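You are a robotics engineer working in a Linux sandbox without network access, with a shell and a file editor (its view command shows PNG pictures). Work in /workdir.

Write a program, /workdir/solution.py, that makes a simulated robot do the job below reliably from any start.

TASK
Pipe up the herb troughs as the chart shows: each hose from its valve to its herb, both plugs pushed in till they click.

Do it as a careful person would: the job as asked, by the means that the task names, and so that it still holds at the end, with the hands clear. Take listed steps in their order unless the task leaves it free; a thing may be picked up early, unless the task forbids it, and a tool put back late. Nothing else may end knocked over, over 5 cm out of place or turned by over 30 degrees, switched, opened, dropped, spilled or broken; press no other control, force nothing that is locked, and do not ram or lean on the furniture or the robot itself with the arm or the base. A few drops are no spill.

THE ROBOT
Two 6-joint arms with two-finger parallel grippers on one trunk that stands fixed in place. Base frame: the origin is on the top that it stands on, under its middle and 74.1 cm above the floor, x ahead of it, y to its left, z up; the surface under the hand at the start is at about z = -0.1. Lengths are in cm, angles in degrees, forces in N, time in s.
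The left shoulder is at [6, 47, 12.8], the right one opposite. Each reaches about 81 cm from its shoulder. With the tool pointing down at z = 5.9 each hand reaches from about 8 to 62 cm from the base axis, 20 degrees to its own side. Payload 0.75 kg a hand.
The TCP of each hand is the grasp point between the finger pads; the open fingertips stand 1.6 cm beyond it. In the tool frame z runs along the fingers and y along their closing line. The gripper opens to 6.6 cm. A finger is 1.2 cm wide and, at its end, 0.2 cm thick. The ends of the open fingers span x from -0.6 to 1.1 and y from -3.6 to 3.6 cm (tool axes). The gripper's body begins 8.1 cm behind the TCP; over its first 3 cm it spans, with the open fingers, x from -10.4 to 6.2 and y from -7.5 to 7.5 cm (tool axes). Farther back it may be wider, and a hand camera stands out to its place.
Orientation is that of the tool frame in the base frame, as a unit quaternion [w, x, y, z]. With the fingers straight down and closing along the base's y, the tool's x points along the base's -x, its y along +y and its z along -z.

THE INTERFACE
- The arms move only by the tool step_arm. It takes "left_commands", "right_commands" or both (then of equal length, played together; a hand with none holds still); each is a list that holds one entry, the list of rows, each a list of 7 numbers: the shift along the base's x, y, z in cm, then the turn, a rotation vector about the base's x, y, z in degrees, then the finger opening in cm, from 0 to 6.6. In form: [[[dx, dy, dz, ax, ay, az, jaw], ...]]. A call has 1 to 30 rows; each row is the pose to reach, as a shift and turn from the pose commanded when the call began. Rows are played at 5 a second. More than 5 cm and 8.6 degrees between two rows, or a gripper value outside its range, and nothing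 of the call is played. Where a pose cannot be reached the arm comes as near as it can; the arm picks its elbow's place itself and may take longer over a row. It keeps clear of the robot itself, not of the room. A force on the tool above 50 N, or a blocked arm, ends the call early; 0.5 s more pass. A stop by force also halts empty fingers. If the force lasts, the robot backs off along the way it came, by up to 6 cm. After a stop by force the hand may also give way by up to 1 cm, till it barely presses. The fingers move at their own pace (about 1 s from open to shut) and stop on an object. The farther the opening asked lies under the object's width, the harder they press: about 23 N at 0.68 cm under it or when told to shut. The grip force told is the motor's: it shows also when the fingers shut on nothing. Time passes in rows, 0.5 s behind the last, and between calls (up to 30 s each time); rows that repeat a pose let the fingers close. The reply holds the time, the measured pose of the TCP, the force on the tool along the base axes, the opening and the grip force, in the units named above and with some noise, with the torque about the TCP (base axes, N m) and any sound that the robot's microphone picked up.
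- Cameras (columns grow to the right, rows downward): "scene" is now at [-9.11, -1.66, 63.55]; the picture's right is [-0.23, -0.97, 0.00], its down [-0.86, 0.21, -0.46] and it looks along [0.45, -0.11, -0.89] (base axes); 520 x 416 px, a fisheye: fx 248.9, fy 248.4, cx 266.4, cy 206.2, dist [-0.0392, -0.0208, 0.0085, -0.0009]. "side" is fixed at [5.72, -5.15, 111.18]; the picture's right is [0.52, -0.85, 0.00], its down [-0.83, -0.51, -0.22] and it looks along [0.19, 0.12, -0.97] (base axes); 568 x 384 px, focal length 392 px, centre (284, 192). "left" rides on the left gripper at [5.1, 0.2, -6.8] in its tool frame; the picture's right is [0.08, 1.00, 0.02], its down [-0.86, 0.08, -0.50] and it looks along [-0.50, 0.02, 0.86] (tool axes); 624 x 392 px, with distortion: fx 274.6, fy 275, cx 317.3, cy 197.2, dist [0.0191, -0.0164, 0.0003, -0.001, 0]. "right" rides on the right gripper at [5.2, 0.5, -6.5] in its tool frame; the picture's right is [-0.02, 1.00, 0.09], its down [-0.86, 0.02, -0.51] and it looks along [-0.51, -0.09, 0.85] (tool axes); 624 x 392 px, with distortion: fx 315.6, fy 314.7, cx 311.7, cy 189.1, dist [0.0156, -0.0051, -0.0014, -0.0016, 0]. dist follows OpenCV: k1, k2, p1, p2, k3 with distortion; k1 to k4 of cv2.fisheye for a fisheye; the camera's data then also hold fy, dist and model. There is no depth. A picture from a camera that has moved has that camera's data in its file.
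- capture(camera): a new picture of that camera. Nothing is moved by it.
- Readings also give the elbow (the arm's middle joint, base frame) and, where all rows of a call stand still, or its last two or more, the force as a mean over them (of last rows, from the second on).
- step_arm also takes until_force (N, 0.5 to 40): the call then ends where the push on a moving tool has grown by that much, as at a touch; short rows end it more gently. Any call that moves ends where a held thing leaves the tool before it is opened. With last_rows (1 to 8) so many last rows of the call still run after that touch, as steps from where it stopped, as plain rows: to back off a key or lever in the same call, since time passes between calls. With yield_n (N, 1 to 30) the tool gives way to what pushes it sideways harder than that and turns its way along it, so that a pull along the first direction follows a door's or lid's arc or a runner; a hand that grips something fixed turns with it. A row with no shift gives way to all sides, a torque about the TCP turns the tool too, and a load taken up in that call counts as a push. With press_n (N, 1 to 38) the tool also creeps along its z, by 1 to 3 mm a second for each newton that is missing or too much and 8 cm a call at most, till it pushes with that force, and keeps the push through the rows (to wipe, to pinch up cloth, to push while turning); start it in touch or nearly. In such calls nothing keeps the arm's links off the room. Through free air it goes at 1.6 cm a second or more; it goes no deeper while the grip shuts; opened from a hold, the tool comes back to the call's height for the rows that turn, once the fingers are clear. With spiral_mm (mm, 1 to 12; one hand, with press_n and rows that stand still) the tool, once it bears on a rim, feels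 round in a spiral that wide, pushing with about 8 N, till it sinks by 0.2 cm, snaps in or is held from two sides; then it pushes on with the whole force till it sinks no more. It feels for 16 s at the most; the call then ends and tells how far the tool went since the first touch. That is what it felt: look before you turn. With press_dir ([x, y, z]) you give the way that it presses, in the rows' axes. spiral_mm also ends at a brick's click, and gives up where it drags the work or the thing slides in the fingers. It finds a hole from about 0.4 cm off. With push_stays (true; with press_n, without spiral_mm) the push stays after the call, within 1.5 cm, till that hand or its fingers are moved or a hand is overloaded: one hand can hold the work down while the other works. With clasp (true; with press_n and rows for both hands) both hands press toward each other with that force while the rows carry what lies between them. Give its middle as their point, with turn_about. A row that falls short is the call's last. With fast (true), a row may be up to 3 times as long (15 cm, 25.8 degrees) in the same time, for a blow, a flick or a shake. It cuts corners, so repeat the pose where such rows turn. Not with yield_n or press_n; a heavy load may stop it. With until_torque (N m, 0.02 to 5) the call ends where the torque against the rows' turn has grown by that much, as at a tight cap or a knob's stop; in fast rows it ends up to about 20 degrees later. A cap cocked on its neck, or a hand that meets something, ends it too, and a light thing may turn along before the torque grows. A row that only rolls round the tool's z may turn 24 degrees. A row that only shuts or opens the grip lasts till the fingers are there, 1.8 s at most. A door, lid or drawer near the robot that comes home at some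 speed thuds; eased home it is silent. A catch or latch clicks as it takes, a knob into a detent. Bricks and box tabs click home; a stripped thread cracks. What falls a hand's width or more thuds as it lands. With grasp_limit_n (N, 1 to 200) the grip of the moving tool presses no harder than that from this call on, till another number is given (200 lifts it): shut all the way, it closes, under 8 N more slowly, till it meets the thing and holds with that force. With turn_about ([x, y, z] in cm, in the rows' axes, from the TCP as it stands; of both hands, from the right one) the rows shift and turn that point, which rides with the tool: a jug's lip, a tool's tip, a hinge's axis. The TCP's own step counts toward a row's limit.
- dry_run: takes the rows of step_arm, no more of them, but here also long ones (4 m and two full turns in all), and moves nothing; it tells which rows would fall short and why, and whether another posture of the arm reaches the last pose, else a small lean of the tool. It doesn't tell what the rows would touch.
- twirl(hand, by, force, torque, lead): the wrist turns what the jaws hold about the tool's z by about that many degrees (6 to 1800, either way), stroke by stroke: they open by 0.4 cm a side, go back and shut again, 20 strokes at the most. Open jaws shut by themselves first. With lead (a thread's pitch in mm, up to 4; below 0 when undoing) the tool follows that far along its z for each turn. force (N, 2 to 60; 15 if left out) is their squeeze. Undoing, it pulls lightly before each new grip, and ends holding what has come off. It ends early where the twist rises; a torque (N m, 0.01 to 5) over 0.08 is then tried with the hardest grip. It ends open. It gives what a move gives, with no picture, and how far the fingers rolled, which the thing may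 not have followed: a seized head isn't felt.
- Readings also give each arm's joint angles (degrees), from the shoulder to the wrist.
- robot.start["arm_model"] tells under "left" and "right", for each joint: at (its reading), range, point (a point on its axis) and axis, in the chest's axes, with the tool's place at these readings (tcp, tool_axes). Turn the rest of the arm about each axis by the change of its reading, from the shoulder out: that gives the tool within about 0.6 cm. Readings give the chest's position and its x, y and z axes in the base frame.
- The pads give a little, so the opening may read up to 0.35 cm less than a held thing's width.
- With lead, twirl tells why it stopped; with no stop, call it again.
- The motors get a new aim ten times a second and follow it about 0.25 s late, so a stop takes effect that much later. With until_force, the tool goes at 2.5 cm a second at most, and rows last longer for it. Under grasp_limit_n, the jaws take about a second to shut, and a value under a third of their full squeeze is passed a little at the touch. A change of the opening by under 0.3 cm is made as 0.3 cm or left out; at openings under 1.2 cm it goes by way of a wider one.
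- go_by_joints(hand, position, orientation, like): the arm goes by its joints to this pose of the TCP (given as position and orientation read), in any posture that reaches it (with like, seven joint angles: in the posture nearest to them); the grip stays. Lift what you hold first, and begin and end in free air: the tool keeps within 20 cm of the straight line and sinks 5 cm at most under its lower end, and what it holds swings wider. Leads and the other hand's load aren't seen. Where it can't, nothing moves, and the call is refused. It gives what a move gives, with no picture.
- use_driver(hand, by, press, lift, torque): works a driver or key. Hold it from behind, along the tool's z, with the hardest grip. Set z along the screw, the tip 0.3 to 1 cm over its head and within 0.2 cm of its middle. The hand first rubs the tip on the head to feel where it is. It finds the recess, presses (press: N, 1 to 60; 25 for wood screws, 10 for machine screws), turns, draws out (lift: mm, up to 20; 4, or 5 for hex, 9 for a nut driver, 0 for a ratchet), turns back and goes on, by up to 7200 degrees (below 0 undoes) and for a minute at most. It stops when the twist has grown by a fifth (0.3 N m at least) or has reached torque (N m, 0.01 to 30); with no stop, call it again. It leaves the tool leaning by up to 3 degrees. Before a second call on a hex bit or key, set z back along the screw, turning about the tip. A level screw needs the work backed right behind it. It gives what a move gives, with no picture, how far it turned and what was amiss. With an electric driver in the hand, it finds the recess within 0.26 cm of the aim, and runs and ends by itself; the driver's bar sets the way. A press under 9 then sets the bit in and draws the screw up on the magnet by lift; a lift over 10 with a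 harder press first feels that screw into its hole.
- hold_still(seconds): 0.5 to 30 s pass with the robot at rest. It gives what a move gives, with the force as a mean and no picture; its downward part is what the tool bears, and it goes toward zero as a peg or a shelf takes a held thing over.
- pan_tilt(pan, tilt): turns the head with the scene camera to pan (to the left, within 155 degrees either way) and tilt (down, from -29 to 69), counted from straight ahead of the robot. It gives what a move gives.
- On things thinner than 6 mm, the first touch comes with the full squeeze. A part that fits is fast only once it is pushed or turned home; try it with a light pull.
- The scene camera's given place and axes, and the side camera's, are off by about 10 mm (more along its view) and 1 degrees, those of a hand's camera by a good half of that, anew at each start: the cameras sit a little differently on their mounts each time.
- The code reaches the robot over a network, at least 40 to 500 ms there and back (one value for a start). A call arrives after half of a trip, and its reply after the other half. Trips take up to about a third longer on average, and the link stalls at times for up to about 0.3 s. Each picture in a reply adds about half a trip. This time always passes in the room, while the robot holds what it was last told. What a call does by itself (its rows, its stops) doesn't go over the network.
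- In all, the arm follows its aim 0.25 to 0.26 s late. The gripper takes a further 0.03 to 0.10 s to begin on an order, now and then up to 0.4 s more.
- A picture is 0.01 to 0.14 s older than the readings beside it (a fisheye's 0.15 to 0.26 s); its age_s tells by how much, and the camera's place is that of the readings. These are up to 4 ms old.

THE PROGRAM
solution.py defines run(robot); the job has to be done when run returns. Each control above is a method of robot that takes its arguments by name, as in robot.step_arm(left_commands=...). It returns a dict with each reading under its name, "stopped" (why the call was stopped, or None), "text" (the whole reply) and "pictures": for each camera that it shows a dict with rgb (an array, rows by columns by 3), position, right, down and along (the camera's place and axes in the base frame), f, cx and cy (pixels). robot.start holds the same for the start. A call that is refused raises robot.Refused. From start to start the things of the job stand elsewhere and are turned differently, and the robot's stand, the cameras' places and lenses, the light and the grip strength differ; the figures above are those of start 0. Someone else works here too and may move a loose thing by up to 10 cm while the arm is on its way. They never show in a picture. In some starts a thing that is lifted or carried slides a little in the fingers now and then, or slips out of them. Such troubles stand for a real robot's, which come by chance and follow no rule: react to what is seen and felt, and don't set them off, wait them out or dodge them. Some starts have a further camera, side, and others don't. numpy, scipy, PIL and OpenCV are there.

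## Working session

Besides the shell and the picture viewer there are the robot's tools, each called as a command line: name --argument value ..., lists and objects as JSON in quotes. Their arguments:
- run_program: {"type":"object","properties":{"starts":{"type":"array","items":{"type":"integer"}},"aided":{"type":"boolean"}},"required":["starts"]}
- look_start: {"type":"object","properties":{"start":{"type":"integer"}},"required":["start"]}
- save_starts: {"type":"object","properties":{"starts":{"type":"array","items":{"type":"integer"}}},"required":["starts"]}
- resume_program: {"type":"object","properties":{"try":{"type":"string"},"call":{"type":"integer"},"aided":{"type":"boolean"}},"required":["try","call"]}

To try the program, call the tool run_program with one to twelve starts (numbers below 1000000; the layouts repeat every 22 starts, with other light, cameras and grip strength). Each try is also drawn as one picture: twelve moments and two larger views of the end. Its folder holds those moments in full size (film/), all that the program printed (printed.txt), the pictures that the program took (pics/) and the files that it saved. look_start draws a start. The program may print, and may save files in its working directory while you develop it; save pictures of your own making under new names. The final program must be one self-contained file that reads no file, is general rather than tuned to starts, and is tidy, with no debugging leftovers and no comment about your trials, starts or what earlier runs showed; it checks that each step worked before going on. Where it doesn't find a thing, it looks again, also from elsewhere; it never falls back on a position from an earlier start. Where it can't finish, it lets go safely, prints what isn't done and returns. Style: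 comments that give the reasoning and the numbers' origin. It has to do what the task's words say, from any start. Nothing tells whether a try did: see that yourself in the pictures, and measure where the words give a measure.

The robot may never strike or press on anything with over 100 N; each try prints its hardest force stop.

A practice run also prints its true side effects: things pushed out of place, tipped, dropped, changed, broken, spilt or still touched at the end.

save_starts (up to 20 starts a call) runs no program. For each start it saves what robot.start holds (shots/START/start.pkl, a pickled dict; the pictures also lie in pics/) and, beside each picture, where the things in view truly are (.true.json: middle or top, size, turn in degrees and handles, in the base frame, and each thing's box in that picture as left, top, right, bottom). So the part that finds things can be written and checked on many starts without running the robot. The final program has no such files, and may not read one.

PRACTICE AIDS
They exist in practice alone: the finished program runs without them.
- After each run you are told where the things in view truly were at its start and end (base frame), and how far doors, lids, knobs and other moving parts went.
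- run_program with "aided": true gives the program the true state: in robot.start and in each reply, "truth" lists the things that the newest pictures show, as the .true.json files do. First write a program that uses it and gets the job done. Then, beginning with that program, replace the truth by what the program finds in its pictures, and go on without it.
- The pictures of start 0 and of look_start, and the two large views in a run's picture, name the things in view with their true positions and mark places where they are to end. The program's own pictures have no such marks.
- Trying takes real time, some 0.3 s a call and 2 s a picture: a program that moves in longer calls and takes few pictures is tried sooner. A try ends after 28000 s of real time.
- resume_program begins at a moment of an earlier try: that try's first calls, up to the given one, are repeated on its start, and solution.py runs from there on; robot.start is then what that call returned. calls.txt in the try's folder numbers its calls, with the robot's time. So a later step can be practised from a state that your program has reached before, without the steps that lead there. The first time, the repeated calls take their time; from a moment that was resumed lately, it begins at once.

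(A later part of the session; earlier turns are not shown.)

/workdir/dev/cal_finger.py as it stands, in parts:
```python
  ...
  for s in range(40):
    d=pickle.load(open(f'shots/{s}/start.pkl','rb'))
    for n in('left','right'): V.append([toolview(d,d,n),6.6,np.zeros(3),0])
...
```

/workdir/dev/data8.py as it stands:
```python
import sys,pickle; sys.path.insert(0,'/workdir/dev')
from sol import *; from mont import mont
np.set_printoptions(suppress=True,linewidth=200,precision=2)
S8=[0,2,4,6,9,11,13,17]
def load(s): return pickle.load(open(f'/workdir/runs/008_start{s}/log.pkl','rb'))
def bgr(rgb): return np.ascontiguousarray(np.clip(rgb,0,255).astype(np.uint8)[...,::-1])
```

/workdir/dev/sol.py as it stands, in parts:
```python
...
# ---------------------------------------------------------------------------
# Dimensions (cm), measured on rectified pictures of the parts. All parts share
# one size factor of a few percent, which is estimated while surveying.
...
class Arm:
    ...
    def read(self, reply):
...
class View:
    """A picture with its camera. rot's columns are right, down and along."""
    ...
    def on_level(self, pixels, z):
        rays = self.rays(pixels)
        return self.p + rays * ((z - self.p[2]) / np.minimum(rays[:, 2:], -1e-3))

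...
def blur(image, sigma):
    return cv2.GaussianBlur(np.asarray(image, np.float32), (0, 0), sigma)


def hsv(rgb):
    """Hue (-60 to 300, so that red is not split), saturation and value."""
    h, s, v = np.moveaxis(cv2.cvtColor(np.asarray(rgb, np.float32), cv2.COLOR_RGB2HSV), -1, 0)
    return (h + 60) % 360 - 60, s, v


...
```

View /workdir/view/a.png

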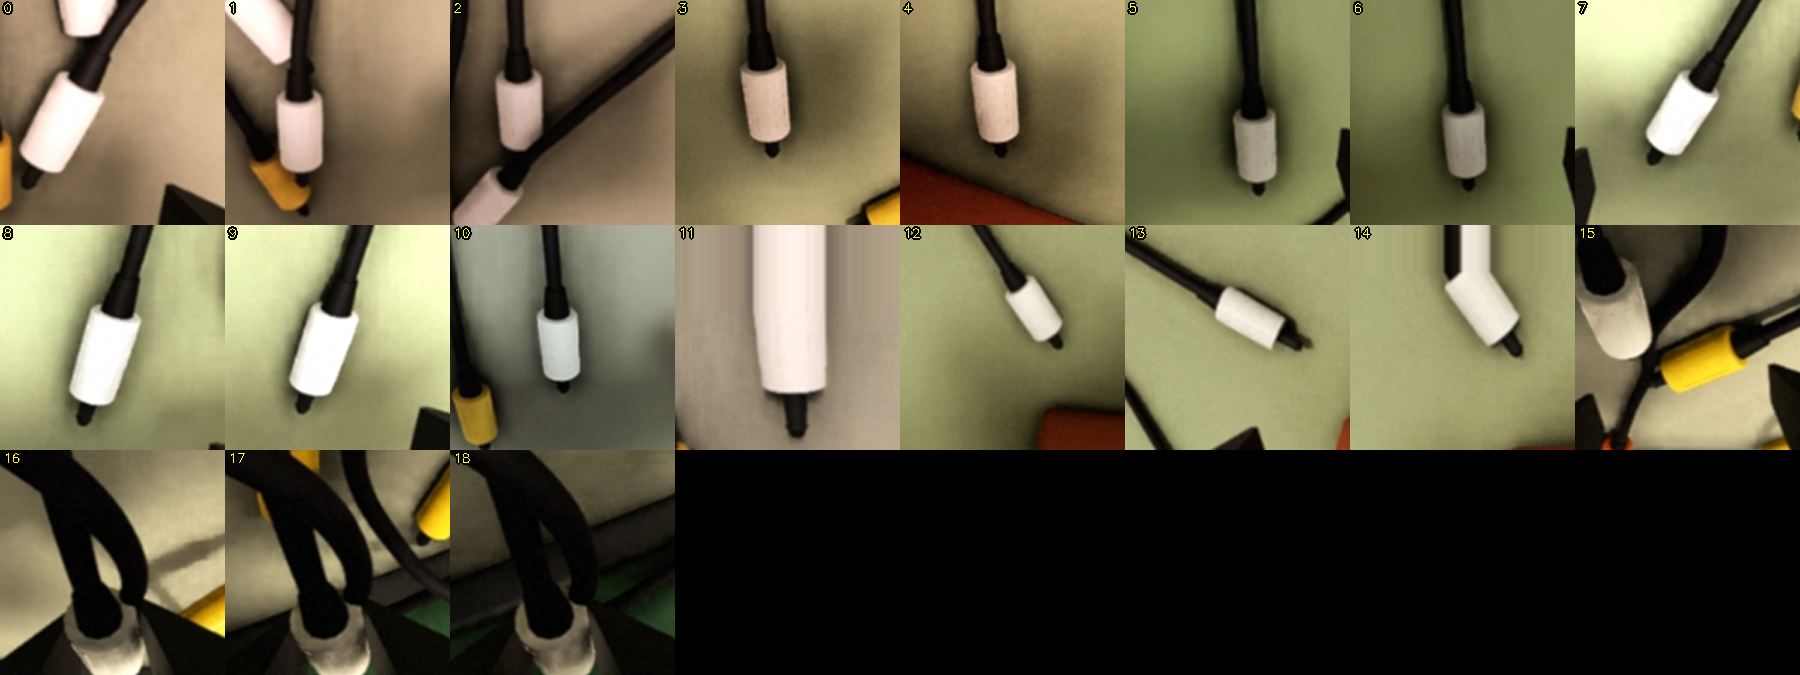

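```bash
cd /workdir && cat > dev/an_col.py <<'E'
import sys,glob; sys.path.insert(0,'dev')
from data8 import *
pics={'scene':[],'hand':[]}
for s in range(40):
    d=pickle.load(open(f'shots/{s}/start.pkl','rb'))
    for n in('left','right','scene'): pics['scene' if n=='scene' else 'hand'].append(d['pictures'][n])
for s in S8:
    for e in load(s)['log'][:-1]:
        if e['kind']=='cap' and e['tag'] in('plug','top'): pics['scene' if e['n']=='scene' else 'hand'].append(e['o']['pictures'][e['n']])
out=[]
for k,L in pics.items():
    im=np.full((420,1800,3),255,np.uint8)
    def X(h): return int(np.interp(h,[-30,70,250],[0,1200,1799]))
    for h in list(range(-30,70,5))+list(range(70,250,20)): cv2.line(im,(X(h),0),(X(h),420),(220,220,220)); cv2.putText(im,str(h),(X(h),415),0,.4,(0,0,0))
    for s in np.arange(0,1,.1): cv2.line(im,(0,int(400-400*s)),(1800,int(400-400*s)),(220,220,220)); cv2.putText(im,'%.1f'%s,(0,int(400-400*s)),0,.4,(0,0,0))
    for p in L:
        v=View(p); rgb=blur(v.rgb,.7); ch=rgb/(rgb.sum(2,keepdims=True)+15)
        g=np.sqrt(sum(cv2.Sobel(ch,-1,a,1-a)**2 for a in(0,1)).sum(2))/8
        n,l,st,c=cv2.connectedComponentsWithStats(((g<(.035 if k=='scene' else .018))&(rgb.max(2)>35)).astype(np.uint8),connectivity=4)
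        for i in range(1,n):
            if st[i,4]<(3 if k=='scene' else 40): continue
            w=v.on_level([c[i]],0)[0]
            if not(12<w[0]<62 and abs(w[1])<52): continue
            m=np.median(rgb[l==i],0); h,s,_=hsv(m[None,None]); 
            cv2.circle(im,(X(h.item()),int(400-400*s.item())),3 if st[i,4]<(60 if k=='scene' else 3000) else 6,m[::-1].tolist(),-1 if st[i,4]<(60 if k=='scene' else 3000) else 1)
    out.append(im)
cv2.imwrite('view/a.png',np.vstack(out))
E
python3 dev/an_col.py
```

```text
(no output)
```

View /workdir/view/a.png

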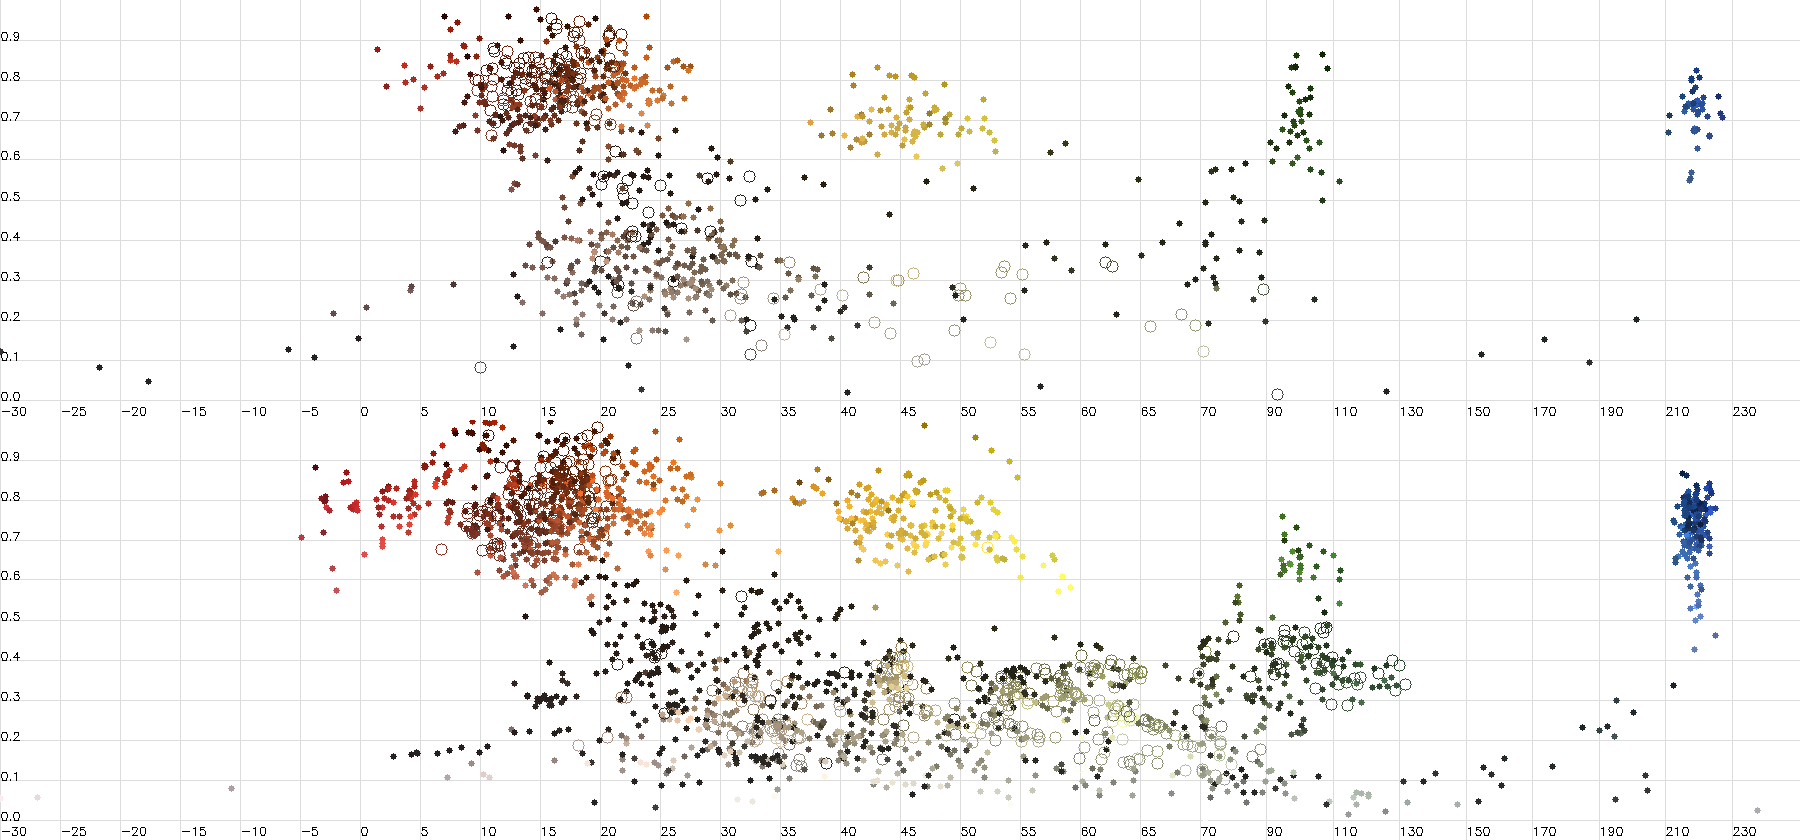

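```bash
cd /workdir && python3 - <<'E'
s=open('dev/an_col.py').read()
s=s.replace("v=View(p); rgb=blur(v.rgb,.7);","""v=View(p); uv=np.mgrid[5:v.rgb.shape[1]:10,5:v.rgb.shape[0]:10].reshape(2,-1).T; w=v.on_level(uv,0); px=v.rgb[uv[:,1],uv[:,0]]
        ok=(w[:,0]>10)&(w[:,0]<55)&(abs(w[:,1])<50)&(px.min(1)>.5*px.max(1))&(px.max(1)>70); gr=np.median(px[ok],0); rgb=blur(v.rgb/gr*150,.7);""")
s=s.replace("[-30,70,250],[0,1200,1799]","[-30,70,290],[0,900,1799]").replace("range(70,250,20)","range(70,290,20)").replace(".035",".05")
open('dev/an_col.py','w').write(s)
E
python3 dev/an_col.py
```

```text
(no output)
```

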